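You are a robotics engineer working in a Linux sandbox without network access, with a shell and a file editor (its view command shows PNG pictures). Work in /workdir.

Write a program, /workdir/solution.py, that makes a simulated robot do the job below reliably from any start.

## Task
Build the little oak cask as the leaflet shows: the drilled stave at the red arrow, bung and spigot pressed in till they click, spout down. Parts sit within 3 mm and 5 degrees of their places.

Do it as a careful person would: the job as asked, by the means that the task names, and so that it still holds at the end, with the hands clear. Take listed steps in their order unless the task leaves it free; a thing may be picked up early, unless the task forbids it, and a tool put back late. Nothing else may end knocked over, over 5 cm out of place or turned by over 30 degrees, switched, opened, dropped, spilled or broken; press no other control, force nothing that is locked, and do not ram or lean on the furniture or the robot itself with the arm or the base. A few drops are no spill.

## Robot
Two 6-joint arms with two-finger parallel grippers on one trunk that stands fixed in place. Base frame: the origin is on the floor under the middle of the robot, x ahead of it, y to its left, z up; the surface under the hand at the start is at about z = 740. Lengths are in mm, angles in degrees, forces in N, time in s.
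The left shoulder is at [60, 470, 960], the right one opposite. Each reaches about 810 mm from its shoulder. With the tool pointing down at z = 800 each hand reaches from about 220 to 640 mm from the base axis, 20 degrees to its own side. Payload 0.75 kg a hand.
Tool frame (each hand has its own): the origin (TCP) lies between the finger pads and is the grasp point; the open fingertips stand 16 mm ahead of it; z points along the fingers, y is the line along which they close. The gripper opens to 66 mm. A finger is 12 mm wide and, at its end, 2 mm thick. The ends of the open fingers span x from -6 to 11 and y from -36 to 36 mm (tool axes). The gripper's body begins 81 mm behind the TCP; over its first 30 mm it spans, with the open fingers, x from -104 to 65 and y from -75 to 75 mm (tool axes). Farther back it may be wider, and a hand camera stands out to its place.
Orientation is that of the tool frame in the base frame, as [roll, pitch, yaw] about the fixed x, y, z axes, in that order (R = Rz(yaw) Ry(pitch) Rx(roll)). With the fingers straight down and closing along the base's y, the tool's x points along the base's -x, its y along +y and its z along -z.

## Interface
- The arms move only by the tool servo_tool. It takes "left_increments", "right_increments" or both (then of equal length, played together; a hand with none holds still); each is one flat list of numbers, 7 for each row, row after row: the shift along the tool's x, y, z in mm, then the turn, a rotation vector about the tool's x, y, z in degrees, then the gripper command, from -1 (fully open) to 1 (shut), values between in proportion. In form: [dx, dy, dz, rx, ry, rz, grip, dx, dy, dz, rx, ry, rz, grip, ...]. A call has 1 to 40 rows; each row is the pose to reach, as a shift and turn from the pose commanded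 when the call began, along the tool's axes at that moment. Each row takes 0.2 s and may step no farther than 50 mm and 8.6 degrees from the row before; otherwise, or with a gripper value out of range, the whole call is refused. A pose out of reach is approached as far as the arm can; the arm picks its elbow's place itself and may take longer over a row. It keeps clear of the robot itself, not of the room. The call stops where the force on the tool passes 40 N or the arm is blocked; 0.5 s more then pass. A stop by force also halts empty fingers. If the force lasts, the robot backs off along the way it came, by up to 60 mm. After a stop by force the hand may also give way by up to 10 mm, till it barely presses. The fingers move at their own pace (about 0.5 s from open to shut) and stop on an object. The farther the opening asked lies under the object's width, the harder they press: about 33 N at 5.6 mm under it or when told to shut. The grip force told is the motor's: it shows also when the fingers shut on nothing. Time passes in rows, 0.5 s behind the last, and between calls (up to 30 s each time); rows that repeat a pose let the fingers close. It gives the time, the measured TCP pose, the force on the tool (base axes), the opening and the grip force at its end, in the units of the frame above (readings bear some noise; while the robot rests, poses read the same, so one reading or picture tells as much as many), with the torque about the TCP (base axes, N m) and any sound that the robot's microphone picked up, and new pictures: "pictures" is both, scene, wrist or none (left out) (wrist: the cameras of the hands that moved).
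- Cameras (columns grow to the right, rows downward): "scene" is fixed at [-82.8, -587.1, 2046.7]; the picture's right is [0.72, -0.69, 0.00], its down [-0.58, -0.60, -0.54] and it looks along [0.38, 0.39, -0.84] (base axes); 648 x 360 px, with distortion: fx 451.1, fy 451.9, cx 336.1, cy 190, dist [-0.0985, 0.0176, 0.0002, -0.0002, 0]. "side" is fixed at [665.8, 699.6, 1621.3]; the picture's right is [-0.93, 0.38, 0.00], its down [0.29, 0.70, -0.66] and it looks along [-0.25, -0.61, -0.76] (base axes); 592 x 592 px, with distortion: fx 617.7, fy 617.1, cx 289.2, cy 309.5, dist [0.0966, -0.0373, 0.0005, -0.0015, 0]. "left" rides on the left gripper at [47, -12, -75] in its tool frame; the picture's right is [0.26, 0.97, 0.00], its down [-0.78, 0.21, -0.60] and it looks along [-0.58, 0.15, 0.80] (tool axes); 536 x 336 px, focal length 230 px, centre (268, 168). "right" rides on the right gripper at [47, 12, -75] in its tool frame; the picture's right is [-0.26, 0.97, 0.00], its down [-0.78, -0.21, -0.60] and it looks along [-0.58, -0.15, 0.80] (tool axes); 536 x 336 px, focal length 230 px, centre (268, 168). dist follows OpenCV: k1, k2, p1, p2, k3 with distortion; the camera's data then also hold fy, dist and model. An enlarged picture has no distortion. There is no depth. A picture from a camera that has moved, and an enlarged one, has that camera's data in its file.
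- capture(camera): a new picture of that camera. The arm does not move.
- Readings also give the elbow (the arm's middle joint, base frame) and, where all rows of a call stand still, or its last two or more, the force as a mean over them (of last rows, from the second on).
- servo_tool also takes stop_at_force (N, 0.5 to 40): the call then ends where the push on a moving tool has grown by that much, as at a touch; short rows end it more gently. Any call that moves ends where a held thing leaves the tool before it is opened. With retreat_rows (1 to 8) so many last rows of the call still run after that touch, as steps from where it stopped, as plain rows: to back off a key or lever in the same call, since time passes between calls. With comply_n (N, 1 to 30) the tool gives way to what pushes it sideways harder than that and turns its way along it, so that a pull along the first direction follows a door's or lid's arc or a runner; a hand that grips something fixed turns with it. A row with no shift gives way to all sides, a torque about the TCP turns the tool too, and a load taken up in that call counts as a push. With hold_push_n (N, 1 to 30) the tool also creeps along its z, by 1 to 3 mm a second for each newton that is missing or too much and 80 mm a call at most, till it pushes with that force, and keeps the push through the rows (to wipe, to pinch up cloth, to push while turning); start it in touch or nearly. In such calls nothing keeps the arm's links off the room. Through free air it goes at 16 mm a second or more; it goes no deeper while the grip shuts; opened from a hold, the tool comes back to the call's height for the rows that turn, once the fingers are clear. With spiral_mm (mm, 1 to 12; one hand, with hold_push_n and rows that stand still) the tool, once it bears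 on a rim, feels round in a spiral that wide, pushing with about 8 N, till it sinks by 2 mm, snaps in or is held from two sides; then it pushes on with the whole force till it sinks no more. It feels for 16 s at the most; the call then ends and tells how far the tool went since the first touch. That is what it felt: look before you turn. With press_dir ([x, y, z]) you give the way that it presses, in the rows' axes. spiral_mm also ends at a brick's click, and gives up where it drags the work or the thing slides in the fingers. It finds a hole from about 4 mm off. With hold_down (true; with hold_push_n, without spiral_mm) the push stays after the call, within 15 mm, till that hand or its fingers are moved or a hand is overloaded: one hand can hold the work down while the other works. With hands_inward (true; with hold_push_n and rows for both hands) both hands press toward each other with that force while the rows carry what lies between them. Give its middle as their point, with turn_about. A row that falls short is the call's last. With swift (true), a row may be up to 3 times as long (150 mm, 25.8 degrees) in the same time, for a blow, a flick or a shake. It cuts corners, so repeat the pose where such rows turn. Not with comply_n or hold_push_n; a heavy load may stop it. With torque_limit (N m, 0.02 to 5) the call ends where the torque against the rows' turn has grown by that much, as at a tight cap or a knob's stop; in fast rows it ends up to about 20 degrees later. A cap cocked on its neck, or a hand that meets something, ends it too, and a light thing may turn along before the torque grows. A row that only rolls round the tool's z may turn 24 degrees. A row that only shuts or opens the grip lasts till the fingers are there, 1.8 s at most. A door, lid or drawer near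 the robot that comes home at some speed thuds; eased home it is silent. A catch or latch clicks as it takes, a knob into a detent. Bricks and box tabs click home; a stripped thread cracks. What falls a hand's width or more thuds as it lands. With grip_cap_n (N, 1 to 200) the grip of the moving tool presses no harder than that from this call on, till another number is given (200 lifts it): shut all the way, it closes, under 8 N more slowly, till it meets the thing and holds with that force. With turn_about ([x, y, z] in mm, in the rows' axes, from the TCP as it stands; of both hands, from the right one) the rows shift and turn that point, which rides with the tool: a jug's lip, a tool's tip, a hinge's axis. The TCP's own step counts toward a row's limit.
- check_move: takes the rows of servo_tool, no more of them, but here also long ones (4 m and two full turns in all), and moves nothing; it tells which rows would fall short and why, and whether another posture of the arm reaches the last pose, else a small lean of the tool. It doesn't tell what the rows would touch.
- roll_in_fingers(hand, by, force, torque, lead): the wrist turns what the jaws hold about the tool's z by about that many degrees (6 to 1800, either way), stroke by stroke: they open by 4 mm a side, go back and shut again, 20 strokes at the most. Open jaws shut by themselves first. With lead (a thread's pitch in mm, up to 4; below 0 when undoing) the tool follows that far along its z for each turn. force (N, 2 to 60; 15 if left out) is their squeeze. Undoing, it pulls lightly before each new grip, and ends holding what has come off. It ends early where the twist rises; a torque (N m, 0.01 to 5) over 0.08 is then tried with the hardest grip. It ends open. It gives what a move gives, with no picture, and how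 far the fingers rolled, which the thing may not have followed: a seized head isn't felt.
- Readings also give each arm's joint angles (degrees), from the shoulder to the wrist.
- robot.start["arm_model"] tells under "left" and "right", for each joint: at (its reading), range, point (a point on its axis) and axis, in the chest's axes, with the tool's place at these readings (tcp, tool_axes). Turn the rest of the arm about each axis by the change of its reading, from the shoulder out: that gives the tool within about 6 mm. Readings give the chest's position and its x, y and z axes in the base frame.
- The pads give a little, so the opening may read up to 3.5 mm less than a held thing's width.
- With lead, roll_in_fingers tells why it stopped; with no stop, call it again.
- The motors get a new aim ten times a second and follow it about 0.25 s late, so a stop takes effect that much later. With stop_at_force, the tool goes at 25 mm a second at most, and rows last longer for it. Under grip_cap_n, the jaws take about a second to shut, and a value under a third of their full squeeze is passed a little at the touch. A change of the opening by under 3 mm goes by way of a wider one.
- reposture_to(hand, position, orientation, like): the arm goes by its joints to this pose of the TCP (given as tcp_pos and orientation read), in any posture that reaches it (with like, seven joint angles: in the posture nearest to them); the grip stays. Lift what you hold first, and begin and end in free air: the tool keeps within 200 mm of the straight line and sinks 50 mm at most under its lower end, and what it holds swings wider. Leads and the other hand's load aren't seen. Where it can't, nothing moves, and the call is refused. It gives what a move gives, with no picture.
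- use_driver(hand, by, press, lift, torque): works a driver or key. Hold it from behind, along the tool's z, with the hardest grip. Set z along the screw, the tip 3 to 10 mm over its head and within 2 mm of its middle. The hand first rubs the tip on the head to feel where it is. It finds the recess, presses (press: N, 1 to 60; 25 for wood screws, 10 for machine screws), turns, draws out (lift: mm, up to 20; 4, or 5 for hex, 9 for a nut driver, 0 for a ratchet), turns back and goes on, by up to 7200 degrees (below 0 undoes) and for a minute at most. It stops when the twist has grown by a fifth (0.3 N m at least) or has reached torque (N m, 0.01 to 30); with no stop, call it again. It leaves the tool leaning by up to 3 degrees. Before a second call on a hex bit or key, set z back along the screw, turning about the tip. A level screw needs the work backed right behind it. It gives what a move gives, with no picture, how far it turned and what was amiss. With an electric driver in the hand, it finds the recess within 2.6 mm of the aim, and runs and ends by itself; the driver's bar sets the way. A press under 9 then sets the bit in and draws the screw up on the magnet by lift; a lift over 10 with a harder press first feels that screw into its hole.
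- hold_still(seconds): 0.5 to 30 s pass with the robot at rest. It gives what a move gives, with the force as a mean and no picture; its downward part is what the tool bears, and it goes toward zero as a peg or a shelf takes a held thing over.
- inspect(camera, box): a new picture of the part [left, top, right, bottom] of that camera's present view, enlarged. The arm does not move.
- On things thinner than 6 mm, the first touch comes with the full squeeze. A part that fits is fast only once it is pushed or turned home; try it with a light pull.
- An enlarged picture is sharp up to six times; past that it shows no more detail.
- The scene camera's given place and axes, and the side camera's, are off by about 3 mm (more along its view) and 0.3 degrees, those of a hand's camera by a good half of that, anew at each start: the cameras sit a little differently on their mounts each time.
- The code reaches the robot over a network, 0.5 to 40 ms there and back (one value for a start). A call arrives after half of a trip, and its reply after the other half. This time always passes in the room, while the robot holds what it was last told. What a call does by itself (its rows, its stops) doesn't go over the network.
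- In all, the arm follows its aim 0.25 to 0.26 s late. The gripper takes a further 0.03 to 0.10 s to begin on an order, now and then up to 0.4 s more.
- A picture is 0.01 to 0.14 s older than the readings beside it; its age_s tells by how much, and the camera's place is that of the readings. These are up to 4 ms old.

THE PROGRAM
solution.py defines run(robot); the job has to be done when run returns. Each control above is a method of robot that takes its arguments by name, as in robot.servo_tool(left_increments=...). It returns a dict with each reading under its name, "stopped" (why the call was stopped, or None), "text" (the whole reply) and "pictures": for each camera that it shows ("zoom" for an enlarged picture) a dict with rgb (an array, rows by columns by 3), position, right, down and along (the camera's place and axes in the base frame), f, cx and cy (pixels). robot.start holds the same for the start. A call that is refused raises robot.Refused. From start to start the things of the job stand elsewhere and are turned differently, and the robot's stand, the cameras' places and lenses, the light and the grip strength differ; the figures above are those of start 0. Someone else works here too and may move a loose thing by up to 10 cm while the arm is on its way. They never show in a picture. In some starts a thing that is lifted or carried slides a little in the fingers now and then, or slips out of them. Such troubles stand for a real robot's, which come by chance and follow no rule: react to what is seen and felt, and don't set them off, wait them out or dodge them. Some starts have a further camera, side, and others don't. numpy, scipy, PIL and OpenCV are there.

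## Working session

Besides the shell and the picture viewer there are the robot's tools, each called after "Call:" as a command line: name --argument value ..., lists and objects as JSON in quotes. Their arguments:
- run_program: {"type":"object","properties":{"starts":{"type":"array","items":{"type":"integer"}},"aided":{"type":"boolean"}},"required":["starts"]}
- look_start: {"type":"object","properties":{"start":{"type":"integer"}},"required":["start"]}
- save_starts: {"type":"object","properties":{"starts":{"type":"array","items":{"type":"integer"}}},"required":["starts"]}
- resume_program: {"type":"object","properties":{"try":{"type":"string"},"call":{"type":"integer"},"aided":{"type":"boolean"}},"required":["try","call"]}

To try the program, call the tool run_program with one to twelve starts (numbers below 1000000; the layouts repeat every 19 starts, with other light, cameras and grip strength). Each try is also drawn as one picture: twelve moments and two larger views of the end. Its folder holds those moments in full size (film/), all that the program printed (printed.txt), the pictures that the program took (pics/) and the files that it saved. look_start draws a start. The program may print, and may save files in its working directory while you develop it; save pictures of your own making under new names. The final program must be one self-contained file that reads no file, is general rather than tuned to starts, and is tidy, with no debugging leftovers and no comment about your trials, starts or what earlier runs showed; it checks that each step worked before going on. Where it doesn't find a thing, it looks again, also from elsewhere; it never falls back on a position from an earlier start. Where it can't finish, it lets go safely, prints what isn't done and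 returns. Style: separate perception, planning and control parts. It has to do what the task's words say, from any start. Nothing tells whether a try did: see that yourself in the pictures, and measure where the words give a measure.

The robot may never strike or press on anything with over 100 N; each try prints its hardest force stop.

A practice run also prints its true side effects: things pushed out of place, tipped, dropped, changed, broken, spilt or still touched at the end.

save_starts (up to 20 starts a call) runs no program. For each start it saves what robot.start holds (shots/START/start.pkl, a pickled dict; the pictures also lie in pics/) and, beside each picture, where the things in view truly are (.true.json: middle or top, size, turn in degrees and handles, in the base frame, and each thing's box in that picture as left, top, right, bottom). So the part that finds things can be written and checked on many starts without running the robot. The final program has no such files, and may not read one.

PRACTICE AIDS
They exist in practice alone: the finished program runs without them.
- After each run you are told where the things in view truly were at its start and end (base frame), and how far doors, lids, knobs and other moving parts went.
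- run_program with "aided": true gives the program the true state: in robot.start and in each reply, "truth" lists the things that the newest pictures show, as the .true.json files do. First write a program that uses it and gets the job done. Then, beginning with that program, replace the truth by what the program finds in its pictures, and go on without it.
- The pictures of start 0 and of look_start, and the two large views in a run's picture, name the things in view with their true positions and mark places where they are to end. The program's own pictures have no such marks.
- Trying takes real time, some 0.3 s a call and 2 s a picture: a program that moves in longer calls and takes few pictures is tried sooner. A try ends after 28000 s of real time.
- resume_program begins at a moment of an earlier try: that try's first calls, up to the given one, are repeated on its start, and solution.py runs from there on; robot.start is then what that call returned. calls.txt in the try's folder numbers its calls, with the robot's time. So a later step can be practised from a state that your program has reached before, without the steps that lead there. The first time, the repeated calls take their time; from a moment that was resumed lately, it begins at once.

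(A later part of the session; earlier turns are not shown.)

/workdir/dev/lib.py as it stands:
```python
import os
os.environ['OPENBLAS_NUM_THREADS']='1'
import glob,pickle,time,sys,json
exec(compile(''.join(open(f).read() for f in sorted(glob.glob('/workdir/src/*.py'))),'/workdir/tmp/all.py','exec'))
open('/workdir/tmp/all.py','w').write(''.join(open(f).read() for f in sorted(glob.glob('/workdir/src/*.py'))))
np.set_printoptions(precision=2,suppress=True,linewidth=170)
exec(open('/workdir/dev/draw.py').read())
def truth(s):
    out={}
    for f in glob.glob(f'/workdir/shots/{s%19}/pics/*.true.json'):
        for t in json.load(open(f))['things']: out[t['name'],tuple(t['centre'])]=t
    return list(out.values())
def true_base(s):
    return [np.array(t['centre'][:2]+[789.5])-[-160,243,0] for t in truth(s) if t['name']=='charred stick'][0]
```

```bash
cd /workdir && cat src/j_skills.py
```

```text
# ======================================================================================
# Control: taking a part up, passing it on, seating it, pressing on it and laying it down.
# ======================================================================================

IN_A_NEW_GRIP = doubt([2.5, 1.2, 2.5], 4.5)
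AFTER_A_CARRY = doubt([1.2, 0.4, 1.2], [1, 2, 1])
AFTER_A_TOUCH = doubt([0.3, 0.15, 0.3], [0.3, 0.6, 0.3])
SEATING_FORCES, CLICKING_FORCES = (5, 9, 13), (8, 14, 20, 26, 32)
MOST_FORCE = 28
MOST_PECKS = 24


class Hands:
    def __init__(self, eyes):
        self.eyes, self.mover, self.world = eyes, eyes.mover, eyes.world

    def grip_on(self, thing):
        """The grip by which a part is held now."""
        hand = thing.holder
        return Grip(inv(thing.pose) @ self.world.tool(hand), self.world.opening[hand] + 1.5, hand=hand)

    def _close_on(self, thing, grip):
        """Come to a grip from a stand-off, looking on the way, and shut the fingers; deeper if they fell short."""
        hand, world, mover = grip.hand, self.world, self.mover

        def tool_at(distance):
            tool = thing.pose @ grip.pose
            return pose(distance * (-tool[:3, 2] if grip.way_out is None else grip.way_out)) @ tool

        if not thing.holder:
            mover.make_room(hand, tool_at(STAND_OFF), tool_at(0))
        mover.go_to(hand, tool_at(STAND_OFF), FULL_OPENING)
        planned = tool_at(0)
        world.loosen(thing, doubt(1.5, 1.5))
        if thing not in self.eyes.look(hand, [thing], sure=AS_EXPECTED)[1]:
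            raise Lost(thing) if thing.holder else Setback(f"the {thing.name} isn't to be seen")
        if not thing.holder and np.any(np.array(gap(planned, tool_at(0))) > (5, 6)):
            raise Setback(f"the {thing.name} has shifted")
        mover.slide(hand, tool_at(22), opening=grip.opening)
        self.eyes.look(hand, [thing])
        if gap(tool_at(22), world.tool(hand))[0] > 2.5:
            mover.land(hand, tool_at(40), tool_at(22))
        mover.slide(hand, tool_at(0), pace=8, in_touch=True)
        width = mover.grip(hand, SHUT)
        if grip.family < 0 and 26 < width < grip.width - 2.1:
            mover.grip(hand, grip.opening)
            mover.slide(hand, tool_at(0) @ pose(2.5 * Z), pace=3, in_touch=True)
            width = mover.grip(hand, SHUT)
        if not min(grip.width - 5, 5) < width < max(grip.width + 5, 42 * (grip.family < 0)):
            self._let_go_of(grip, tool_at(STAND_OFF))
            raise Lost(thing, "wasn't gripped as planned")

    def _let_go_of(self, grip, stand_off):
        self.mover.ease(grip.hand)
        self.mover.grip(grip.hand, max(grip.opening, self.world.opening[grip.hand] + 6))
        self.mover.back_off(grip.hand, (stand_off - self.world.tool(grip.hand))[:3, 3])

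    def take(self, thing, grip):
        hand, world = grip.hand, self.world
        self._close_on(thing, grip)
        start = world.tool(hand)
        askew = np.abs(grip.pose[:3, 1]).max() < 0.999 and grip.family < 0
        world.put(thing, thing.pose, IN_A_NEW_GRIP + askew * doubt(2, 8), hand)
        self.mover.back_off(hand, 30 * Z)
        if (world.tool(hand) - start)[2, 3] < 16:
            self.mover.slide(hand, start, pace=6, in_touch=True)
            world.put(thing, thing.pose, doubt(3, 3))
            self._let_go_of(grip, pose(STAND_OFF * grip.way_out) @ start)
            raise Lost(thing, "doesn't come up")
        if not self.eyes.find_in_hand(thing):
            raise Lost(thing)

    def pass_on(self, thing, taker, meeting):
        """Give a part from the hand that holds it to the other."""
        giver, world, mover = thing.holder, self.world, self.mover
        tool = meeting @ inv(thing.pose) @ world.tool(giver)
        mover.make_room(giver, tool)
        mover.go_to(giver, tool)
        world.loosen(thing, AFTER_A_CARRY)
        if thing not in self.eyes.look(giver, [thing], sure=AS_EXPECTED)[1] and not self.eyes.find_in_hand(thing):
            raise Lost(thing)
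        self._close_on(thing, replace(taker, opening=min(taker.width + 18, FULL_OPENING)))
        world.put(thing, thing.pose, IN_A_NEW_GRIP, taker.hand)
        mover.grip(giver, world.opening[giver] + 16)
        mover.back_off(giver, -STAND_OFF * world.tool(giver)[:3, 2])
        if thing in self.eyes.look(giver, [thing], sure=CLEARLY)[1]:
            self.eyes.look(taker.hand, [thing])
        elif not self.eyes.find_in_hand(thing):
            raise Lost(thing)

    def lay_down(self, thing, tool):
        """Lower a held part till the tool has this pose, and let it go."""
        hand, world, mover = thing.holder, self.world, self.mover
        mover.make_room(hand, tool)
        mover.go_to(hand, pose(50 * Z) @ tool)
        mover.slide(hand, tool, pace=6, in_touch=True)
        mover.grip(hand, world.opening[hand] + 14)
        world.put(thing, thing.pose, doubt(4, 6))
        mover.back_off(hand, STAND_OFF * unit(Z / 2 - tool[:3, 2]))

    def push(self, thing, touch, way, forces):
        """Press on a part with shut fingertips, harder and harder, and move them on. Returns whether it clicked."""
        hand, world, mover = touch.hand, self.world, self.mover

        def tool_at(distance, back=0.0):
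            return pose(-distance * way) @ thing.pose @ touch.pose @ pose(-back * Z)

        mover.make_room(hand, tool_at(14, STAND_OFF), tool_at(0))
        mover.go_to(hand, tool_at(14, STAND_OFF), FULL_OPENING)
        self.eyes.look(hand, [thing])
        mover.grip(hand, SHUT)
        mover.slide(hand, tool_at(14))
        self.eyes.look(hand)
        mover.land(hand, tool_at(14), tool_at(3))
        point, shift, clicks = apply(thing.pose, touch.point), thing.pose[:3, :3] @ touch.shift, mover.clicks
        mover.lean(hand, tool_at(0), point, forces[0] * way)
        sideways = 3 * unit(shift - way * (shift @ way)) * (angle(shift, way) > 45)
        for force in forces:
            if mover.clicks > clicks or mover.force(hand) > MOST_FORCE or not mover.lean(
                    hand, pose(shift) @ tool_at(0), point, force * way + sideways):
                break
        mover.ease(hand)
        mover.back_off(hand, -14 * way)
        mover.back_off(hand, -STAND_OFF * world.tool(hand)[:3, 2])
        world.put(thing, pose(0.7 * shift) @ thing.pose, doubt(1 + norm(shift) / 5, 1 + norm(shift) / 4))
        return mover.clicks > clicks


class Insertion:
    """Brings a held part into its seat: by sight up to the mouth, and from there by touch."""

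    def __init__(self, eyes, thing, seat, placing):
        self.eyes, self.mover, self.world, self.random = eyes, eyes.mover, eyes.world, eyes.planner.random
        self.thing, self.seat, self.placing, self.hand = thing, seat, placing, thing.holder
        self.hosts = [seat.host] if seat.on else []
        self.studies = iter(())

    def run(self):
        """Returns whether the part went in and has been let go."""
        self.line_up()
        clicks = self.mover.clicks
        if not self.enter():
            return False
        if self.seat.needs_click:
            self.press_home(clicks)
        elif not self.seat.has_play:
            self.ease_home()
        self.seat.has_clicked = self.mover.clicks > clicks
        self.let_go()
        return True

    def tool_at(self, height, aside=0.0):
        return self.seat.at(height, aside) @ self.placing.spin @ inv(self.thing.pose) @ self.world.tool(self.hand)

    @property
    def tip(self):
        return apply(self.thing.pose, self.seat.tip)

    @property
    def spots(self):
        return np.vstack([spots_on(self.thing, self.tip), spots_on(self.thing, most=6)])

    def watch(self):
        """Measure the part; if no camera finds it, allow that it has slid, and then look from elsewhere."""
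        if self.eyes.watch(self.thing, self.seat, self.spots, self.hosts):
            return True
        self.world.loosen(self.thing, AFTER_A_CARRY)
        return self.eyes.watch(self.thing, self.seat, self.spots, self.hosts) or bool(first_finds(self.studies, 1))

    def height(self):
        """How far the part is short of its seat; a wide part, at its hindmost side."""
        short, _, slant = self.seat.miss(self.thing.pose)
        return short + self.seat.has_play * 50 * np.sin(np.radians(slant))

    def height_after_touch(self):
        self.world.jog(self.hand)
        self.world.loosen(self.thing, AFTER_A_TOUCH)
        self.watch()
        return self.height()

    def line_up(self):
        """Hold the part before its seat, and measure it there with the other hand's camera."""
        thing, seat, hand, world = self.thing, self.seat, self.hand, self.world
        start, end = self.tool_at(seat.engage + 20, 1), self.tool_at(self.placing.short)
        later = (self.tool_at(seat.engage + 13), end, pose(STAND_OFF * self.placing.way_out) @ end)
        self.mover.make_room(hand, start, *later)
        self.mover.go_to(hand, start)
        world.loosen(thing, AFTER_A_CARRY)
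        avoid = [body.grown(ARM_MARGIN / 2) for tool in later
                 for body in arm_bodies(hand, *world.reach(hand, world.posture(hand, tool)), self.placing.opening)]
        at_mouth = apply(seat.at(seat.engage + 4) @ self.placing.spin @ inv(thing.pose), spots_on(thing, self.tip, 25, 8))
        self.studies = self.eyes.studies(thing, OTHER[hand], np.vstack([self.spots, at_mouth]), self.hosts, avoid)
        views = first_finds(self.studies, 2)
        if not views and not self.watch():
            raise Lost(thing)
        if "stave" in thing.name and views and self.eyes.check_ends(thing, views):
            raise Setback(f"the {thing.name} is the other way round")
        if np.any(np.array(gap(start, self.tool_at(seat.engage + 20, 1))) > (9, 6)):
            raise Setback(f"the {thing.name} has slid in the fingers")

    def stray(self, attempt):
        """Where to aim beside the hole: against the way that a blocked tip skids, and more at random each time."""
        inward = self.seat.inward
        skid = self.mover.give(self.hand, self.tip, -inward) @ self.mover.slopes(self.hand, self.tip)
        skid = (skid - inward * (skid @ inward)) / abs(skid @ inward)
        dither = np.cross(inward, self.random.normal(size=3)) * min(0.12 * attempt, 1.1)
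        return 0 * X if self.seat.has_play and attempt < 6 else dither - skid / max(norm(skid), 0.7)

    def hover(self, stray):
        """Come to rest just before the mouth, near enough to its line."""
        engage = self.seat.engage
        for _ in range(4):
            self.mover.land(self.hand, self.tool_at(engage + 13, 0.15), pose(stray) @ self.tool_at(engage + 3.5))
            if not self.watch():
                raise Lost(self.thing)
            if self.seat.miss(pose(-stray) @ self.thing.pose)[1] < 2:
                return

    def enter(self):
        """Peck at the hole till the part is in; one that has play must be centred as well. Returns whether it is."""
        seat, hand, mover = self.seat, self.hand, self.mover
        bottom = self.placing.short or -1.5
        depth = bottom if seat.has_play else max(seat.engage - 6, bottom)
        inside, blocked = seat.engage - min(3, (seat.engage - depth) / 3), 0
        for attempt in range(MOST_PECKS):
            stray = self.stray(attempt)
            self.hover(stray)
            mover.slide(hand, pose(stray) @ self.tool_at(depth), pace=3, in_touch=True)
            reached = seat.miss(self.thing.pose)[0]
            if reached < seat.engage - 1:
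                if not seat.has_play:
                    mover.lean(hand, self.tool_at(depth), self.tip, 3 * seat.inward)
                is_in = self.height_after_touch() < inside
                if is_in and (not seat.has_play or seat.miss(self.thing.pose)[1] < 1.3 + attempt / 5):
                    return True
            mover.slide(hand, self.tool_at(seat.engage + 6), pace=6, in_touch=True)
            self.world.loosen(self.thing, AFTER_A_TOUCH)
            blocked += reached > seat.engage + 2
            if blocked > 4:
                break
            if attempt % 4 == 3:
                next(self.studies, None)
        mover.slide(hand, self.tool_at(seat.engage + 20, 1))
        return False

    def lean(self, force):
        """Push the part toward the place where it is let go. Returns whether more force may be tried."""
        has_run = self.mover.lean(self.hand, self.tool_at(self.placing.short), self.tip, force * self.seat.inward)
        self.height_after_touch()
        return has_run and self.mover.force(self.hand) < MOST_FORCE

    def ease_home(self):
        """Lean on a loose part only while it sinks: what is left, it drops when it is let go."""
        for force in (0, *SEATING_FORCES[:2])[not self.placing.short:]:
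            before = self.height()
            if before < self.placing.short + 1.5 or not self.lean(force) or (force and self.height() > before - 0.7):
                break

    def press_home(self, clicks):
        """Lean harder and harder, till there have been more clicks than these."""
        for force in CLICKING_FORCES:
            if self.mover.clicks > clicks or not self.lean(force):
                break

    def let_go(self):
        hand, world, mover = self.hand, self.world, self.mover
        if not self.seat.has_play:
            mover.ease(hand)
        mover.grip(hand, self.placing.opening)
        world.put(self.thing, self.seat.at(0) @ self.placing.spin, doubt(2, 2))
        self.seat.thing = self.thing
        mover.back_off(hand, STAND_OFF * self.placing.way_out)
```

```bash
cd /workdir && cat src/k_job.py; cat dev/rec.py; cat tmp/exp1.py
```

```text
# ======================================================================================
# The job, in the leaflet's order.
# ======================================================================================

STAVE_ORDER = (TAP_SLOT, 0, 36, -36, 72, -72, 108, -108, 144, -144)
MOST_MOVES, MOST_SETBACKS = 40, 12


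def cask_seats(kit):
    """The seats of the parts that stand in the base, and of those that go on after them."""
    top = pose(BASE_TOP * Z)
    standing = [Seat("stick", kit, top @ pose(-15 * Z), -Z, 0 * Z, 15)]
    standing += [Seat("tap stave" if slot == TAP_SLOT else "stave", kit, top @ turn(slot * Z) @ pose(SLOT_RADIUS * X),
                      -Z, -TENON_LENGTH * Z, TENON_LENGTH, (0, 4, 7), (0, 5, 10), 14 * X * (k > 1))
                 for k, slot in enumerate(STAVE_ORDER)]
    later = []
    for name, (_, _, ledge) in zip(HOOPS, STAVE_STEPS):
        drop = STAVE_HEIGHT - ledge - 0.7
        later.append(Seat(name, kit, top @ pose((ledge + 0.7) * Z), -Z, 0 * Z, drop, tuple(drop - np.array([14, 11, 8, 6, 4.5])),
                          tuple(np.linspace(0, drop, round(drop / 7) + 1)), has_play=True))
    lid = Seat("lid", kit, top @ pose(STAVE_HEIGHT * Z), -Z, -8 * Z, 8, has_play=True)
    bung = Seat("bung", kit, pose(23 * Z), -Z, -15 * Z, 15, perches=(0, 5, 10), on=lid, needs_click=True)
    spigot = Seat("spigot", kit, standing[1].goal @ pose(TAP_HOLE) @ turn(180 * Z), X, 13 * X, 13,
                  perches=(0, 4, 8), needs_click=True)
    return standing, [*later, lid, bung, spigot]


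class Job:
    def __init__(self, robot):
        self.robot, self.world = robot, World(robot.start)
        self.planner = Planner(self.world)
        self.grips = GripPlanner(self.planner)
        self.touches = TouchPlanner(self.grips)
        self.mover = Mover(robot, self.planner)
        self.eyes = Eyes(self.mover)
        self.scout, self.hands = Scout(self.eyes), Hands(self.eyes)
        self.stages = cask_seats(self.world.kit)
        self.seats = [seat for stage in self.stages for seat in stage]
        self.tally, self.shunned = Counter(), []

    def last_grips(self, thing, seat):
        """The grips that can seat a part; after setbacks their costs are stirred, so that others get their turn."""
        stir = 0.4 * min(self.tally["setbacks"], 5)
        return [replace(grip, cost=grip.cost + stir * self.planner.random.random())
                for grip in self.grips.ways_to_seat(thing, seat)]

    def choose(self, loose, lasts, most):
        """The part to take next: the highest free one, unless it is awkward to grip. None if none can be."""
        rated = {}
        for pinned, thing in sorted(((self.grips.is_pinned(thing), thing) for thing in loose),
                                    key=lambda entry: (entry[0], -entry[1].centre[2])):
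            ways = self.grips.ways_to_take(thing, lasts, self.shunned, most)
            if ways:
                rated[thing] = min(grip.cost for grip in ways) + 3 * pinned
                if rated[thing] < 1.3:
                    break
        return min(rated, key=rated.get, default=None)

    def loose_parts(self, name):
        """The loose parts of a name; those that aren't known are looked for first."""
        def known():
            return [thing for thing in self.world.named(name) if not thing.seated]

        if name == "tap stave" and not known():
            self.scout.find_tap_stave()
        if not known():
            self.scout.seek(name)
        elif name == "stave" and self.scout.lacking(name) and len(known()) % 3 == 0:
            self.scout.take_stock(USUAL_ZONES[name], [name], 6)
        if not known():
            raise Setback(f"no {name} is to be seen")
        return known()

    def fetch(self, seat):
        """Take up a part for a seat; one that is stuck in the seat comes first, and one that is home stays."""
        loose = self.loose_parts(seat.name)
        loose = [thing for thing in loose if norm(thing.centre - apply(seat.at(0), thing.shape.centre)) < 30] or loose
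        if seat.is_home(loose[0].pose):
            seat.thing = loose[0]
            return
        lasts = self.last_grips(loose[0], seat)
        if not lasts:
            raise Setback(f"no hand can reach the place of the {seat.name}")
        for most in (2400, 20000):
            thing = self.choose(loose, lasts, most)
            if thing:
                break
        else:
            return self.dislodge(loose[self.tally["drags"] % len(loose)])
        self.check_on(thing)
        plan = self.grips.chain(thing, self.grips.ways_to_take(thing, lasts, self.shunned, most), lasts)
        if not plan:
            return self.dislodge(thing)
        self.shunned.append(thing.pose @ plan[1].pose)
        self.tally["passes"] = 0
        self.hands.take(thing, plan[1])

    def check_on(self, thing):
        """Make sure that a loose part still lies where and as it did."""
        self.world.loosen(thing, doubt(1.5, 1.5))
        views = first_finds(self.eyes.studies(thing, hand_near(thing.centre), spots_on(thing)), 1)
        if not views:
            raise Lost(thing)
        if "stave" in thing.name:
            self.eyes.check_ends(thing, views)

    def dislodge(self, thing):
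        """Drag a part that can't be gripped where it lies."""
        self.tally["drags"] += 1
        self.check_on(thing)
        touch = self.touches.drag(thing)
        if not touch:
            raise Setback(f"the {thing.name} can be neither gripped nor dragged")
        self.hands.push(thing, touch, -Z, (5,))
        self.check_on(thing)

    def deliver(self, thing, seat):
        """Seat a held part, or else pass it to a better grip, or else lay it down."""
        grip, passes = self.hands.grip_on(thing), self.tally["passes"]
        placing = self.grips.placings(grip.hand, thing, [grip], seat, 1.5 if passes < 2 else 3)[0]
        if placing and self.tally["insertions"] < 3:
            self.tally["insertions"] += 1
            if Insertion(self.eyes, thing, seat, placing).run():
                return
            self.tally["setbacks"] += 1
        self.tally["insertions"] = 0
        plan = self.grips.chain(thing, [grip], self.last_grips(thing, seat)) if passes < 5 else None
        if plan:
            self.tally["passes"] += 1
            return self.hands.pass_on(thing, *plan[2:])
        self.lay_down(thing)

    def lay_down(self, thing):
        tool = self.touches.resting_place(thing)
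        if tool is None:
            raise Setback(f"no place to lay the {thing.name} down")
        self.hands.lay_down(thing, tool)

    def settle(self, seat):
        """Check a part that has been let go. If it isn't home, press on it; if that doesn't help, take it anew."""
        thing, presses = seat.thing, self.tally["presses"]
        self.eyes.examine(seat)
        lacks_click = seat.needs_click and not seat.has_clicked and presses < 2
        if seat.is_home(thing.pose, min(0.3 * presses, 0.9)) and not lacks_click:
            if "stave" in thing.name:
                self.world.put(thing, seat.at(0), doubt(0.2, 0.2))
            return self.world.count_as_seated(thing)
        short = seat.miss(thing.pose)[0]
        if thing.name not in HOOPS and (presses % 4 == 3 or (short < 1 and not lacks_click)):
            seat.thing = None
        self.tally["presses"] += 1
        if seat.thing:
            points = pressing_points(thing, seat)
            shifts = np.tile(np.clip(short, 0, 8) * seat.inward, (len(points), 1))
            touch = self.touches.touch(thing, points, seat.inward, shifts)
            if not touch:
                raise Setback(f"no hand can press on the {thing.name}")
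            seat.has_clicked |= self.hands.push(thing, touch, seat.inward,
                                                CLICKING_FORCES if seat.needs_click else SEATING_FORCES[:presses + 1])

    def advance(self, seat):
        """Bring a seat's part one move nearer to it. Returns whether the seat is filled."""
        held = [thing for thing in self.world.things if thing.holder]
        self.planner.unseen_height = 50 if any(map(self.scout.lacking, KINDS)) else 12
        if held:
            self.deliver(held[0], seat)
        elif seat.thing in self.world.things:
            self.settle(seat)
        else:
            self.fetch(seat)
        return seat.is_filled

    def recover(self, thing):
        """Find a part again that was lost sight of."""
        if thing.holder:
            self.world.loosen(thing, AFTER_A_CARRY)
            self.tally["doubts"] += 1
            if self.tally["doubts"] % 3 and self.eyes.find_in_hand(thing):
                return
            self.lay_down(thing)
        for seat in self.seats:
            if seat.thing is thing:
                seat.thing = None
        self.scout.seek_around(thing)

    def persist(self, move, *arguments):
        """Repeat a move, through setbacks, till it reports success. Returns whether it did."""
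        self.tally, self.shunned, lost = Counter(), [], None
        for _ in range(MOST_MOVES):
            try:
                if lost:
                    thing, lost = lost, None
                    self.recover(thing)
                if move(*arguments):
                    return True
            except (Setback, self.robot.Refused) as setback:
                print(f"Setback: {setback}.")
                lost = getattr(setback, "thing", None)
                self.tally["setbacks"] += 1
                if self.tally["setbacks"] > MOST_SETBACKS:
                    break
        return False

    def review(self, stage):
        """Look over the filled seats of a stage, but for the stick's, which the staves hide."""
        for seat in self.eyes.review([seat for seat in stage if seat.name != "stick"]):
            self.world.count_as_seated(seat.thing, False)
        return True

    def prepare(self):
        return self.persist(self.scout.get_bearings) and self.persist(self.scout.survey)

    def assemble(self):
        """Fill the seats in their order; after each stage, look it over and mend what has come loose."""
        def fill(stage):
            return all(seat.is_filled or self.persist(self.advance, seat) for seat in stage)

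        return all(fill(stage) and self.persist(self.review, stage) and fill(stage) for stage in self.stages)

    def withdraw(self):
        """Lay down what is held, and bring both arms clear."""
        for thing in [thing for thing in self.world.things if thing.holder]:
            self.lay_down(thing)
        for hand in HANDS:
            self.mover.park(hand)
        return True


def run(robot):
    job = Job(robot)
    if job.prepare():
        job.assemble()
    job.persist(job.withdraw)
    undone = [seat.name for seat in job.seats if not seat.is_filled]
    print("Not in place: " + ", ".join(undone) + "." if undone else "The cask is built.")


# ---- development only: logging, recording and checkpoints
import os,pickle,time,glob,json,traceback,resource,builtins
CFG=json.load(open('/workdir/dev/cfg.json'))
np.set_printoptions(precision=2,suppress=True,linewidth=200)
_S=dict(n=0,calls=0,clock=0,depth=0);_LOG=open('log.txt','a');_MOV=open('moves.txt','a')
def log(*a): builtins.print(f"{_S['calls']:4d} {_S['clock']:6.1f} {time.process_time():5.0f} "+' '*_S['depth'],*a,file=_LOG,flush=True)
def print(*a): log('PRINT',*a)
_SEEN=Counter();_RT=Counter();_RN=Counter()
class Proxy:
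    def __init__(s,r,start): s.r,s.start,s.Refused=r,start,r.Refused
    def __getattr__(s,k):
        def f(**kw):
            _S['calls']+=1;t0=time.time();o=getattr(s.r,k)(**kw);_RT[k]+=time.time()-t0;_RN[k]+=1;_S['clock']=o.get('clock',_S['clock'])
            if o.get('stopped'):log('STOPPED',k,o['stopped'])
            if k not in('capture','inspect'):
                for l in o['text'].split('\n'):
                    if l.strip() and not l.startswith(('clock','left_','right_','chest')):
                        key=''.join(c for c in l if c.isalpha())[:60];_SEEN[key]+=1
                        if _SEEN[key]<3 or any(x in l for x in('sound','heard','click','thud')):log('TEXT',l[:260])
            return o
        return f
def _short(a):
    if isinstance(a,Body):return f"{a.name}@{apply(inv(_J.world.kit.pose),a.centre).round()}"
    if isinstance(a,Grip):return f"G({a.hand},w{a.width:.0f},o{a.opening:.0f},c{a.cost:.1f},f{a.family},p{apply(a.pose,PAD).round()},y{a.pose[:3,1].round(2)},z{a.pose[:3,2].round(2)})"
    if isinstance(a,Placing):return f"P(c{a.cost:.1f},s{a.short},o{a.opening:.0f})"
    if isinstance(a,Seat):return f"S({azimuth(a.goal[:3,3]):.0f})"
    if isinstance(a,(str,int,float)):return str(a)
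    return '.'
def trace(cls,*names):
    for name in names:
        def wrap(f,name=name):
            def g(self,*a,**k):
                log(name,*map(_short,a));_S['depth']+=1
                try:return f(self,*a,**k)
                finally:_S['depth']-=1
            return g
        if hasattr(cls,name):setattr(cls,name,wrap(getattr(cls,name)))
trace(Hands,'take','pass_on','push','lay_down');trace(Eyes,'examine','review','find_in_hand');trace(Scout,'take_stock','find_tap_stave');trace(Job,'recover','check_on','dislodge');trace(Insertion,'hover','ease_home','press_home')
_ii=Insertion.__init__
def _init(self,*a):log('insertion',*map(_short,a[1:]),_short(_J.hands.grip_on(a[1])));_ii(self,*a)
Insertion.__init__=_init
_pic=Driver.picture
def _picture(self,camera,around=None):
    _flush();v=_pic(self,camera,around);_S['n']+=1;_S['view']=(self.world,camera,v,_S['n'],[]);return v
Driver.picture=_picture
def _flush():
    if _S.get('view'):
        w,name,v,n,notes=_S.pop('view')
        log(f'v{n} {name} f{v.focal:.0f}',*notes)
        if CFG.get('save',1):
            d=dict(name=name,rgb=cv2.imencode('.jpg',v.rgb,[1,96])[1],f=v.focal,c=v.middle+.5,pose=_S.pop('vpose',v.pose),occ=[(b.name,'palm' if b.shape is PALM else 'limb' if b.shape is LIMB else [k for k in FINGERS if FINGERS[k] is b.shape][0],b.pose) for b in v.occluders],things=_S.pop('things',None) or [(t.name,t.pose,t.holder) for t in w.things],tag='')
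            pickle.dump(d,open(f'v{n:03d}.pkl','wb'))
_loc=locate
def locate(*a,**k):
    _S['fit']=_loc(*a,**k);return _S['fit']
_meas=World._measure
def _measure(self,name,view,body,*a):
    before=inv(self.camera(name))@body.pose;r=_meas(self,name,view,body,*a);f=_S['fit']
    if _S.get('view'):
        d=body.shape.twist(before,inv(self.camera(name))@body.pose) if r else np.zeros(6)
        _S['view'][4].append(f"| {body.name[:5]} {'' if r else 'NO '}{f.score:.0f}/{f.share:.2f}/{f.lead:.0f}"+(f" d{norm(d[:3]):.1f},{norm(d[3:]):.1f}" if r else ''))
        _S['things']=[(t.name,t.pose,t.holder) for t in self.things]
    return r
World._measure=_measure
def _report(tag,thing,seat):
    _flush();rel=inv(seat.at(0))@thing.pose
    log(tag,np.array(seat.miss(thing.pose)),'tip',apply(rel,seat.tip)-seat.tip,'rot',rotvec(rel)[:2],'sd',round(_J.world.doubt_between(thing,seat.tip,seat.host),2))
_wa=Eyes.watch
def _watch(self,thing,seat,*a):
    _report('pre',thing,seat);r=_wa(self,thing,seat,*a);_report('miss' if r else 'miss UNSEEN',thing,seat);return r
Eyes.watch=_watch
_fis=Eyes._fit_in_seat
def _fit(self,seat,views):
    _flush();f=_fis(self,seat,views);log('miss fit',seat.name,len(views),'views',f'{f.score:.0f}/{f.share:.2f}/{f.in_sight:.0f}',np.array(seat.miss(self.world.kit.pose@f.pose)),'home' if seat.is_home(self.world.kit.pose@f.pose) else 'NOT HOME');return f
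Eyes._fit_in_seat=_fit
_le=Driver.lean
def _lean(self,hand,tool,point,force):
    r=_le(self,hand,tool,point,force);log('lean',hand,force.round(1),'F',self.reply[hand+'_force'],'off',(self.world.tool(hand)-tool)[:3,3],'ok' if r else 'CUT');return r
Driver.lean=_lean
_pl=Driver._play
def _play(self,hand,aims,*o):
    _flush();r=_pl(self,hand,aims,*o);R=self.reply
    builtins.print(json.dumps([_S['calls'],hand,self.aim_is_known[hand],*[np.round(x,3).tolist() for x in (self.aim[hand],self.world.joints[hand],R[hand+'_force'],R[hand+'_wrist_torque'],R[hand+'_gripper_width'])]]),file=_MOV,flush=True);return r
Driver._play=_play
_fo=Driver.follow
def _follow(self,hand,path,*a,**k):
    q0=self.world.joints[hand];r=_fo(self,hand,path,*a,**k);path=np.atleast_2d(path)
    builtins.print(json.dumps([_S['calls'],hand,np.round(q0,3).tolist(),np.round(path,3).tolist(),np.round(self.world.joints[hand],3).tolist(),np.round(self.world.joints[OTHER[hand]],3).tolist()]),file=_PAT,flush=True)
    if not r or np.abs(self.world.joints[hand]-path[-1]).max()>3:log('SHORT',hand,self.world.joints[hand]-path[-1],self.reply['text'].replace('\n',' ; ')[:420])
    return r
Driver.follow=_follow;_PAT=open('paths.txt','a')
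def cheat(eyes):
    w=eyes.world
    for n,p in pickle.load(open('/workdir/dev/cheat.pkl','rb'))[int(os.getcwd().split('start')[-1])%19]:w.add(n,KINDS[n].shape,w.kit.pose@p,doubt(2,2))
    eyes.planner.unseen_height=12;return True
if CFG.get('cheat'):Scout.survey=cheat
_gr=Driver.grip
def _grip(self,hand,opening):
    r=_gr(self,hand,opening);log('grip',hand,round(opening,1),'->',r,'F',self.reply[hand+'_force']);return r
Driver.grip=_grip
_add=World.add
def _a(self,name,*a):
    t=_add(self,name,*a);log('add',_short(t));return t
World.add=_a
_fg=World.forget
def _f(self,t):log('forget',_short(t));_fg(self,t)
World.forget=_f
_adv=Job.advance
def _advance(self,seat):
    _flush();w,m=self.world,self.mover
    ck=dict(S={k:_S[k] for k in('n','calls','clock')},w={k:v for k,v in vars(w).items() if k not in('things','kit')},things=[{k:v for k,v in vars(t).items() if k!='shape'} for t in w.things],
        m={k:v for k,v in vars(m).items() if k not in('robot','world','planner','reply','lag')},lag={h:vars(m.lag[h]) for h in HANDS},unseen=self.planner.unseen_height,
        seats=[(w.things.index(s.thing) if s.thing in w.things else None,s.has_clicked) for s in self.seats],tcp=[m.reply[h+'_tcp_pos'] for h in HANDS])
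    if not os.path.exists('start.pkl'):pickle.dump(m.robot.start,open('start.pkl','wb'))
    pickle.dump(ck,open(f"ck{_S['calls']:04d}.pkl",'wb'));log('== CK',seat.name,_short(seat),'seated',sum(t.seated for t in w.things))
    if sum(t.seated for t in w.things)>=CFG.get('stop',99) or time.time()-_T0>CFG.get('limit',1e9) or os.path.exists('STOP'):raise _Stop
    return _adv(self,seat)
Job.advance=_advance;_T0=time.time()
class _Stop(Exception):pass
def restore(J,ck):
    w=J.world;vars(w).update(ck['w']);vars(J.mover).update(ck['m']);J.planner.unseen_height=ck['unseen'];w.things=[]
    for h in ck.get('lag',()):vars(J.mover.lag[h]).update(ck['lag'][h])
    for d in ck['things']:
        t=w.kit if d['name']=='kit' else Thing(d['name'],LEAFLET if d['name']=='leaflet' else KINDS[d['name']].shape,0);vars(t).update(d);w.things.append(t)
    for s,(k,c) in zip(J.seats,ck['seats']):s.thing,s.has_clicked=None if k is None else w.things[k],c
    w.count_as_seated(w.kit,False)
def run(robot):
    global _J
    ck=None
    if CFG.get('resume'):
        ck=pickle.load(open(CFG['resume'],'rb'));start=pickle.load(open(os.path.dirname(CFG['resume'])+'/start.pkl','rb'))
    _J=J=Job(Proxy(robot,start if ck else robot.start))
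    if ck:
        restore(J,ck);_S.update(ck['S'])
        log('resumed',ck['tcp'],[robot.start.get(h+'_tcp_pos') for h in HANDS])
        if 'left_tcp_pos' in robot.start:J.mover._take(robot.start)
        if any(s.thing for s in J.stages[1]):J.stages=J.stages[1:]
    try:
        if CFG.get('exp'):exec(open(CFG['exp']).read(),globals());experiment(J)
        else:
            if ck or J.prepare():J.assemble()
            J.persist(J.withdraw)
    except _Stop:pass
    except Exception:log(traceback.format_exc());builtins.print('EXC',traceback.format_exc()[-300:])
    _flush();log('END',resource.getrusage(0).ru_maxrss//1024,'MB',round(time.time()-_T0),'s',{k:(_RN[k],round(_RT[k])) for k in _RT},os.cpu_count(),cv2.getNumThreads(),{k:v for k,v in os.environ.items() if 'THREADS' in k});builtins.print('seated',sum(t.seated for t in J.world.things),'cpu',round(time.process_time()))
def experiment(J):
    if not J.prepare(): return
    J.seats[14].thing=J.world.named('lid')[0]
    for k in ((15,1,16) if int(os.getcwd().split('start')[-1])%2==0 else (1,16,15)):
        J.persist(J.advance,J.seats[k])
    J.persist(J.withdraw)
```

```bash
cd /workdir && cat dev/lg.sh; cat dev/show.py; grep -n "insertion spigot" -A75 runs/021_start13/log.txt | cut -c1-200 | head -130
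```

```text
#!/bin/bash
# brief log of a run
grep -E "== CK|PRINT|miss|grip |take |pass_on|insertion|STOPPED|TEXT|lean|Traceback|Error|File |END|SHORT|recover|push|lay_down|dislodge|forget" $1/log.txt | cut -c1-${2:-170}
# show.py run name v1 v2 ... : crops around a thing with its supposed outline
exec(open('/workdir/dev/lib.py').read())
run,name=sys.argv[1:3];ims=[];L=[]
for a in sys.argv[3:]:
    v=load_view(f'{run}/v{int(a):03d}.pkl');T=v.d['things']
    B=[Body(n,KIT if n=='kit' else LEAFLET if n=='leaflet' else KINDS[n].shape,p) for n,p,h in T]
    sel=[b for b,(n,p,h) in zip(B,T) if name=='all' and n not in('kit','leaflet') or n==name or (name=='held' and h)]
    g=np.clip(255*(v.rgb/255.)**0.7,0,255).astype(np.uint8);v.rgb=g
    sc=536/v.size[0]
    im=draw(v,sel,sc=sc*1.0,others=[b for b in B if b not in sel]) if os.environ.get('RAW') is None else cv2.resize(g[:,:,::-1],None,fx=sc,fy=sc)
    ims.append(im[:400]);L.append(f"{a} {v.d['name']}")
sheet(ims,3,labels=L)
105: 112  273.1    70  insertion spigot@[-147.   -0.   15.] S(180) P(c0.1,s0,o29) G(right,w17,o66,c0.0,f-1,p[-22.   1.   5.],y[-0.02  1.    0.01],z[ 0.24  0.01 -0.97])
106- 115  281.1    71  v58 left f230 | kit 80/0.61/80 d3.6,0.4 | spigo NO 3/0.38/4 | spigo NO 4/0.39/5
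107- 116  281.1    72  v59 left f822 | kit 64/0.62/64 d1.6,0.3 | spigo 21/0.43/20 d4.2,2.9
108- 118  285.8    73  v60 left f230 | kit 190/0.63/190 d1.7,0.1 | spigo NO 1/0.30/1 | spigo NO 2/0.32/3
109- 119  285.8    73  hover .
110- 119  285.8    73   v61 left f931 | kit 26/0.48/26 d0.2,0.1 | spigo 27/0.48/27 d0.7,0.1
111- 120  288.2    73   pre [17.12  1.42  0.27] tip [-17.12  -1.29  -0.58] rot [-0.03  0.24] sd 1.61
112- 121  288.2    74   v62 left f941 | kit 36/0.51/36 d1.3,0.1 | spigo 32/0.54/32 d1.1,0.3
113- 122  288.2    74   v63 scene f1803 | kit 182/0.67/182 d0.7,0.1 | spigo 7/0.44/7 d0.4,0.1
114- 123  288.2    74   v64 right f230 | kit 94/0.65/94 d2.5,0.3 | spigo 12/0.37/12 d0.6,0.2
115- 123  288.2    74   miss [17.25  0.59  0.46] tip [-17.25  -0.11  -0.58] rot [0.   0.46] sd 0.4
116- 125  291.8    74  lean right [3. 0. 0.] F [-6.5, -6.3, -2.7] off [ 9.31 -5.76  2.91] ok
117- 125  291.8    74  pre [-2.48  7.21  1.  ] tip [ 2.48 -6.39  3.34] rot [ 0.01 -0.61] sd 2.22
118- 126  291.8    74  v65 left f941 | kit 48/0.56/48 d1.4,0.2 | spigo 19/0.54/19 d1.3,0.3
119- 127  291.8    75  v66 scene f1803 | kit 171/0.65/171 d0.4,0.0 | spigo 8/0.54/8 d0.2,0.0
120- 128  291.8    75  v67 right f230 | kit 128/0.65/128 d2.6,0.3 | spigo 19/0.45/19 d0.2,0.3
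121- 128  291.8    75  miss [-2.98  6.19  0.75] tip [ 2.98 -5.15  3.43] rot [-0.36 -0.57] sd 0.39
122- 128  291.8    75  press_home 0
123- 129  294.6    75   lean right [8. 0. 0.] F [-10.3, -5.2, -1.7] off [18.56 -9.33  2.84] ok
124- 129  294.6    75   pre [-18.8   10.86   1.97] tip [ 18.8  -10.31   3.42] rot [ 0.65 -1.14] sd 2.22
125- 130  294.6    75   v68 left f954 | kit 20/0.42/20 d0.8,0.1 | spigo 10/0.53/11 d2.1,0.8
126- 131  294.6    76   v69 right f230 | kit 22/0.32/3 d3.6,0.5 | spigo 19/0.47/19 d0.1,0.3
127- 131  294.6    76   miss [-18.07   8.89   2.28] tip [18.07 -6.96  5.53] rot [ 0.88 -1.82] sd 0.43
128- 132  297.4    76   lean right [14.  0.  0.] F [-7.3, -2.0, -4.4] off [ 42.66 -26.26   7.57] ok
129- 132  297.4    76   pre [-42.69  29.64   4.55] tip [ 42.69 -28.43   8.37] rot [ 1.46 -2.44] sd 2.27
130- 133  297.4    76   v70 right f230 | kit NO 0/0.25/1 | spigo 6/0.33/6 d0.2,0.9
131- 133  297.4    76   miss [-42.66  29.22   3.77] tip [ 42.66 -28.11   7.96] rot [ 0.83 -1.93] sd 2.25
132- 134  299.5    76   lean right [20.  0.  0.] F [-3.7, 3.6, -6.2] off [ 60.72 -35.94   9.97] ok
133- 134  299.5    76   pre [-61.21  40.45   6.86] tip [ 61.21 -38.69  11.79] rot [ 2.31 -3.75] sd 2.33
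134- 135  299.5    77   v71 side f3644 | kit NO -61/0.06/-61 | spigo NO -6/0.15/-6
135- 136  299.5    77   v72 right f230 | kit NO -10/0.15/-9 | spigo NO -3/0.23/-5
136- 136  299.5    77   miss UNSEEN [-61.21  40.45   6.86] tip [ 61.21 -38.69  11.79] rot [ 2.31 -3.75] sd 2.33
137- 136  299.5    77   pre [-61.21  40.45   6.86] tip [ 61.21 -38.69  11.79] rot [ 2.31 -3.75] sd 2.54
138- 137  299.5    78   v73 side f3644 | kit NO -61/0.06/-61 | spigo NO -4/0.18/-4
139- 138  299.5    78   v74 right f230 | kit NO -8/0.17/-8 | spigo 6/0.33/7 d0.6,5.0
140- 138  299.5    78   miss [-60.87  39.46   4.93] tip [ 60.87 -38.21   9.89] rot [1.1  1.07] sd 2.34
141- 139  304.9    78   lean right [26.  0.  0.] F [5.9, 5.6, -2.9] off [ 95.57 -61.34  24.16] ok
142- 139  304.9    78   pre [-96.43  71.14  10.6 ] tip [ 96.43 -65.53  27.69] rot [ 3.38 -6.31] sd 2.39
143- 140  304.9    78   v75 side f3644 | kit NO -30/0.11/-30 | spigo NO -18/0.09/-18
144- 141  304.9    79   v76 scene f1786 | kit NO -12/0.20/-12 | spigo NO -4/0.15/-3
145- 142  304.9    79   v77 right f230 | kit NO -9/0.20/-10 | spigo NO -2/0.23/-2
146- 142  304.9    79   miss UNSEEN [-96.43  71.14  10.6 ] tip [ 96.43 -65.53  27.69] rot [ 3.38 -6.31] sd 2.39
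147- 142  304.9    79   pre [-96.43  71.14  10.6 ] tip [ 96.43 -65.53  27.69] rot [ 3.38 -6.31] sd 2.59
148- 143  304.9    80   v78 side f3644 | kit NO -29/0.11/-30 | spigo NO -15/0.12/-15
149- 144  304.9    80   v79 scene f1786 | kit NO -13/0.19/-12 | spigo NO -4/0.13/-4
150- 145  304.9    80   v80 right f230 | kit NO -11/0.18/-11 | spigo 5/0.33/4 d1.4,5.4
151- 145  304.9    80   miss [-96.3   70.41   8.11] tip [ 96.3  -65.18  26.62] rot [ 3.52 -0.9 ] sd 2.39
152- 146  311.3    80   lean right [32.   0.   0.1] F [6.4, 5.1, -3.1] off [106.75 -67.44  30.16] ok
153- 146  311.3    80   pre [-107.38   79.43   11.34] tip [107.38 -71.85  33.86] rot [ 4.56 -6.55] sd 2.43
154- 147  311.3    81   v81 side f3646 | kit NO -17/0.16/-17 | spigo NO -16/0.10/-15
155- 148  311.3    81   v82 scene f1783 | kit NO -15/0.17/-14 | spigo NO -2/0.15/-2
156- 149  311.3    81   v83 right f230 | kit NO -0/0.25/2 | spigo 7/0.34/7 d0.3,0.4
157- 149  311.3    81   miss [-107.22   79.27   11.11] tip [107.22 -71.68  33.85] rot [ 4.69 -6.17] sd 2.4
158- 151  314.7    81  grip right 28.6 -> 28.8 F [-4.2, -4.6, -0.3]
159- 152  317.2    81  == CK spigot S(180) seated 1
160- 152  317.2    81  examine S(180)
161- 153  317.2    82   v84 left f941 | kit 47/0.46/47 d0.8,0.1
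162- 154  317.2    82   v85 scene f1803 | kit 109/0.49/109 d0.2,0.0
163- 154  317.2    82   miss fit spigot 2 views -58/0.03/256 [4.55 1.32 3.85] NOT HOME
164- 156  321.5    84   v86 left f560 | kit 13/0.32/13 d1.8,0.1
165- 158  326.8    84   v87 right f540 | kit 110/0.44/110 d0.9,0.1
166- 158  326.8    85   miss fit spigot 4 views -79/0.13/600 [ 0.58  2.84 13.33] NOT HOME
167- 158  326.8    85  PRINT Setback: the spigot isn't where it was.
168- 158  326.8    85  recover spigot@[-73.   0.  54.]
169- 158  326.8    85   forget spigot@[-73.   0.  54.]
170- 158  326.8    85   take_stock . . 5 .
171- 161  340.3    86    v88 right f230 | kit 25/0.29/28 d0.5,0.2
172- 163  345.6    86    v89 right f230 | kit 164/0.49/164 d0.7,0.1
173- 165  349.7    87    v90 right f230 | kit 134/0.45/135 d0.7,0.1
174- 167  354.3    88    v91 right f230 | kit 111/0.38/114 d0.6,0.1
175- 169  358.7    88    v92 right f230 | kit 58/0.33/58 d0.9,0.1
176- 171  365.0    88    v93 scene f1374 | kit 80/0.55/80 d0.0,0.0
177- 172  365.0    98  v94 side f1977 | kit 137/0.35/138 d0.1,0.0
178- 172  365.0    98  == CK spigot S(180) seated 1
179- 172  365.0    98  take_stock . . 6
180- 174  380.4    99   v95 right f230 | kit 28/0.31/29 d1.8,0.2
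```

```bash
cd /workdir; ls dev tmp shots | head -150
```

```text
dev:
arms.py
base.py
cfg.json
cheat.pkl
ck.py
draw.py
fake.py
gt.py
gt0.pkl
gt1.pkl
gt13.pkl
gt14.pkl
gt15.pkl
gt16.pkl
gt2.pkl
gt3.pkl
gt4.pkl
gt6.pkl
gt7.pkl
gt9.pkl
ins.py
kin.py
kin0.py
kitparams.py
last.sh
lg.sh
lib.py
meas.py
mem.sh
mk.sh
mock.py
mont.py
ortho.py
prof.py
rec.py
shapefit.py
show.py
sub.py

shots:
0
1
10
11
12
13
14
15
16
17
18
2
3
4
5
6
7
8
9

tmp:
a.py
all.py
an.py
an2.py
an3.py
b.py
carve.pkl
d1.py
d2.py
d3.py
d4.py
d5.py
d6.py
d7.py
d8.py
d9.py
e1.py
e2.py
ed1.py
ed2.py
ed3.py
ed4.py
ed5.py
exp.py
exp1.py
k1.py
k2.py
k3.py
leaf.py
leaf2.py
m.png
m1.png
mock0.txt
mock1.txt
o1
o2
p.py
p1.py
p2.py
prof
reg0.pkl
reg1.pkl
reg2.pkl
reg3.pkl
reg5.pkl
reg9.pkl
s1.py
s2.py
s3.py
s4.py
scene0.png
scene1.png
side0.png
side1.png
sides.png
t1.py
t10.py
t11.py
t2.py
t3.py
t4.py
t5.py
t6.py
t7.py
t8.py
t9.py
```

```bash
cd /workdir && python dev/show.py runs/021_start13 all 59 61 62 64 65 66 67 68 69
```

```text
(no output)
```

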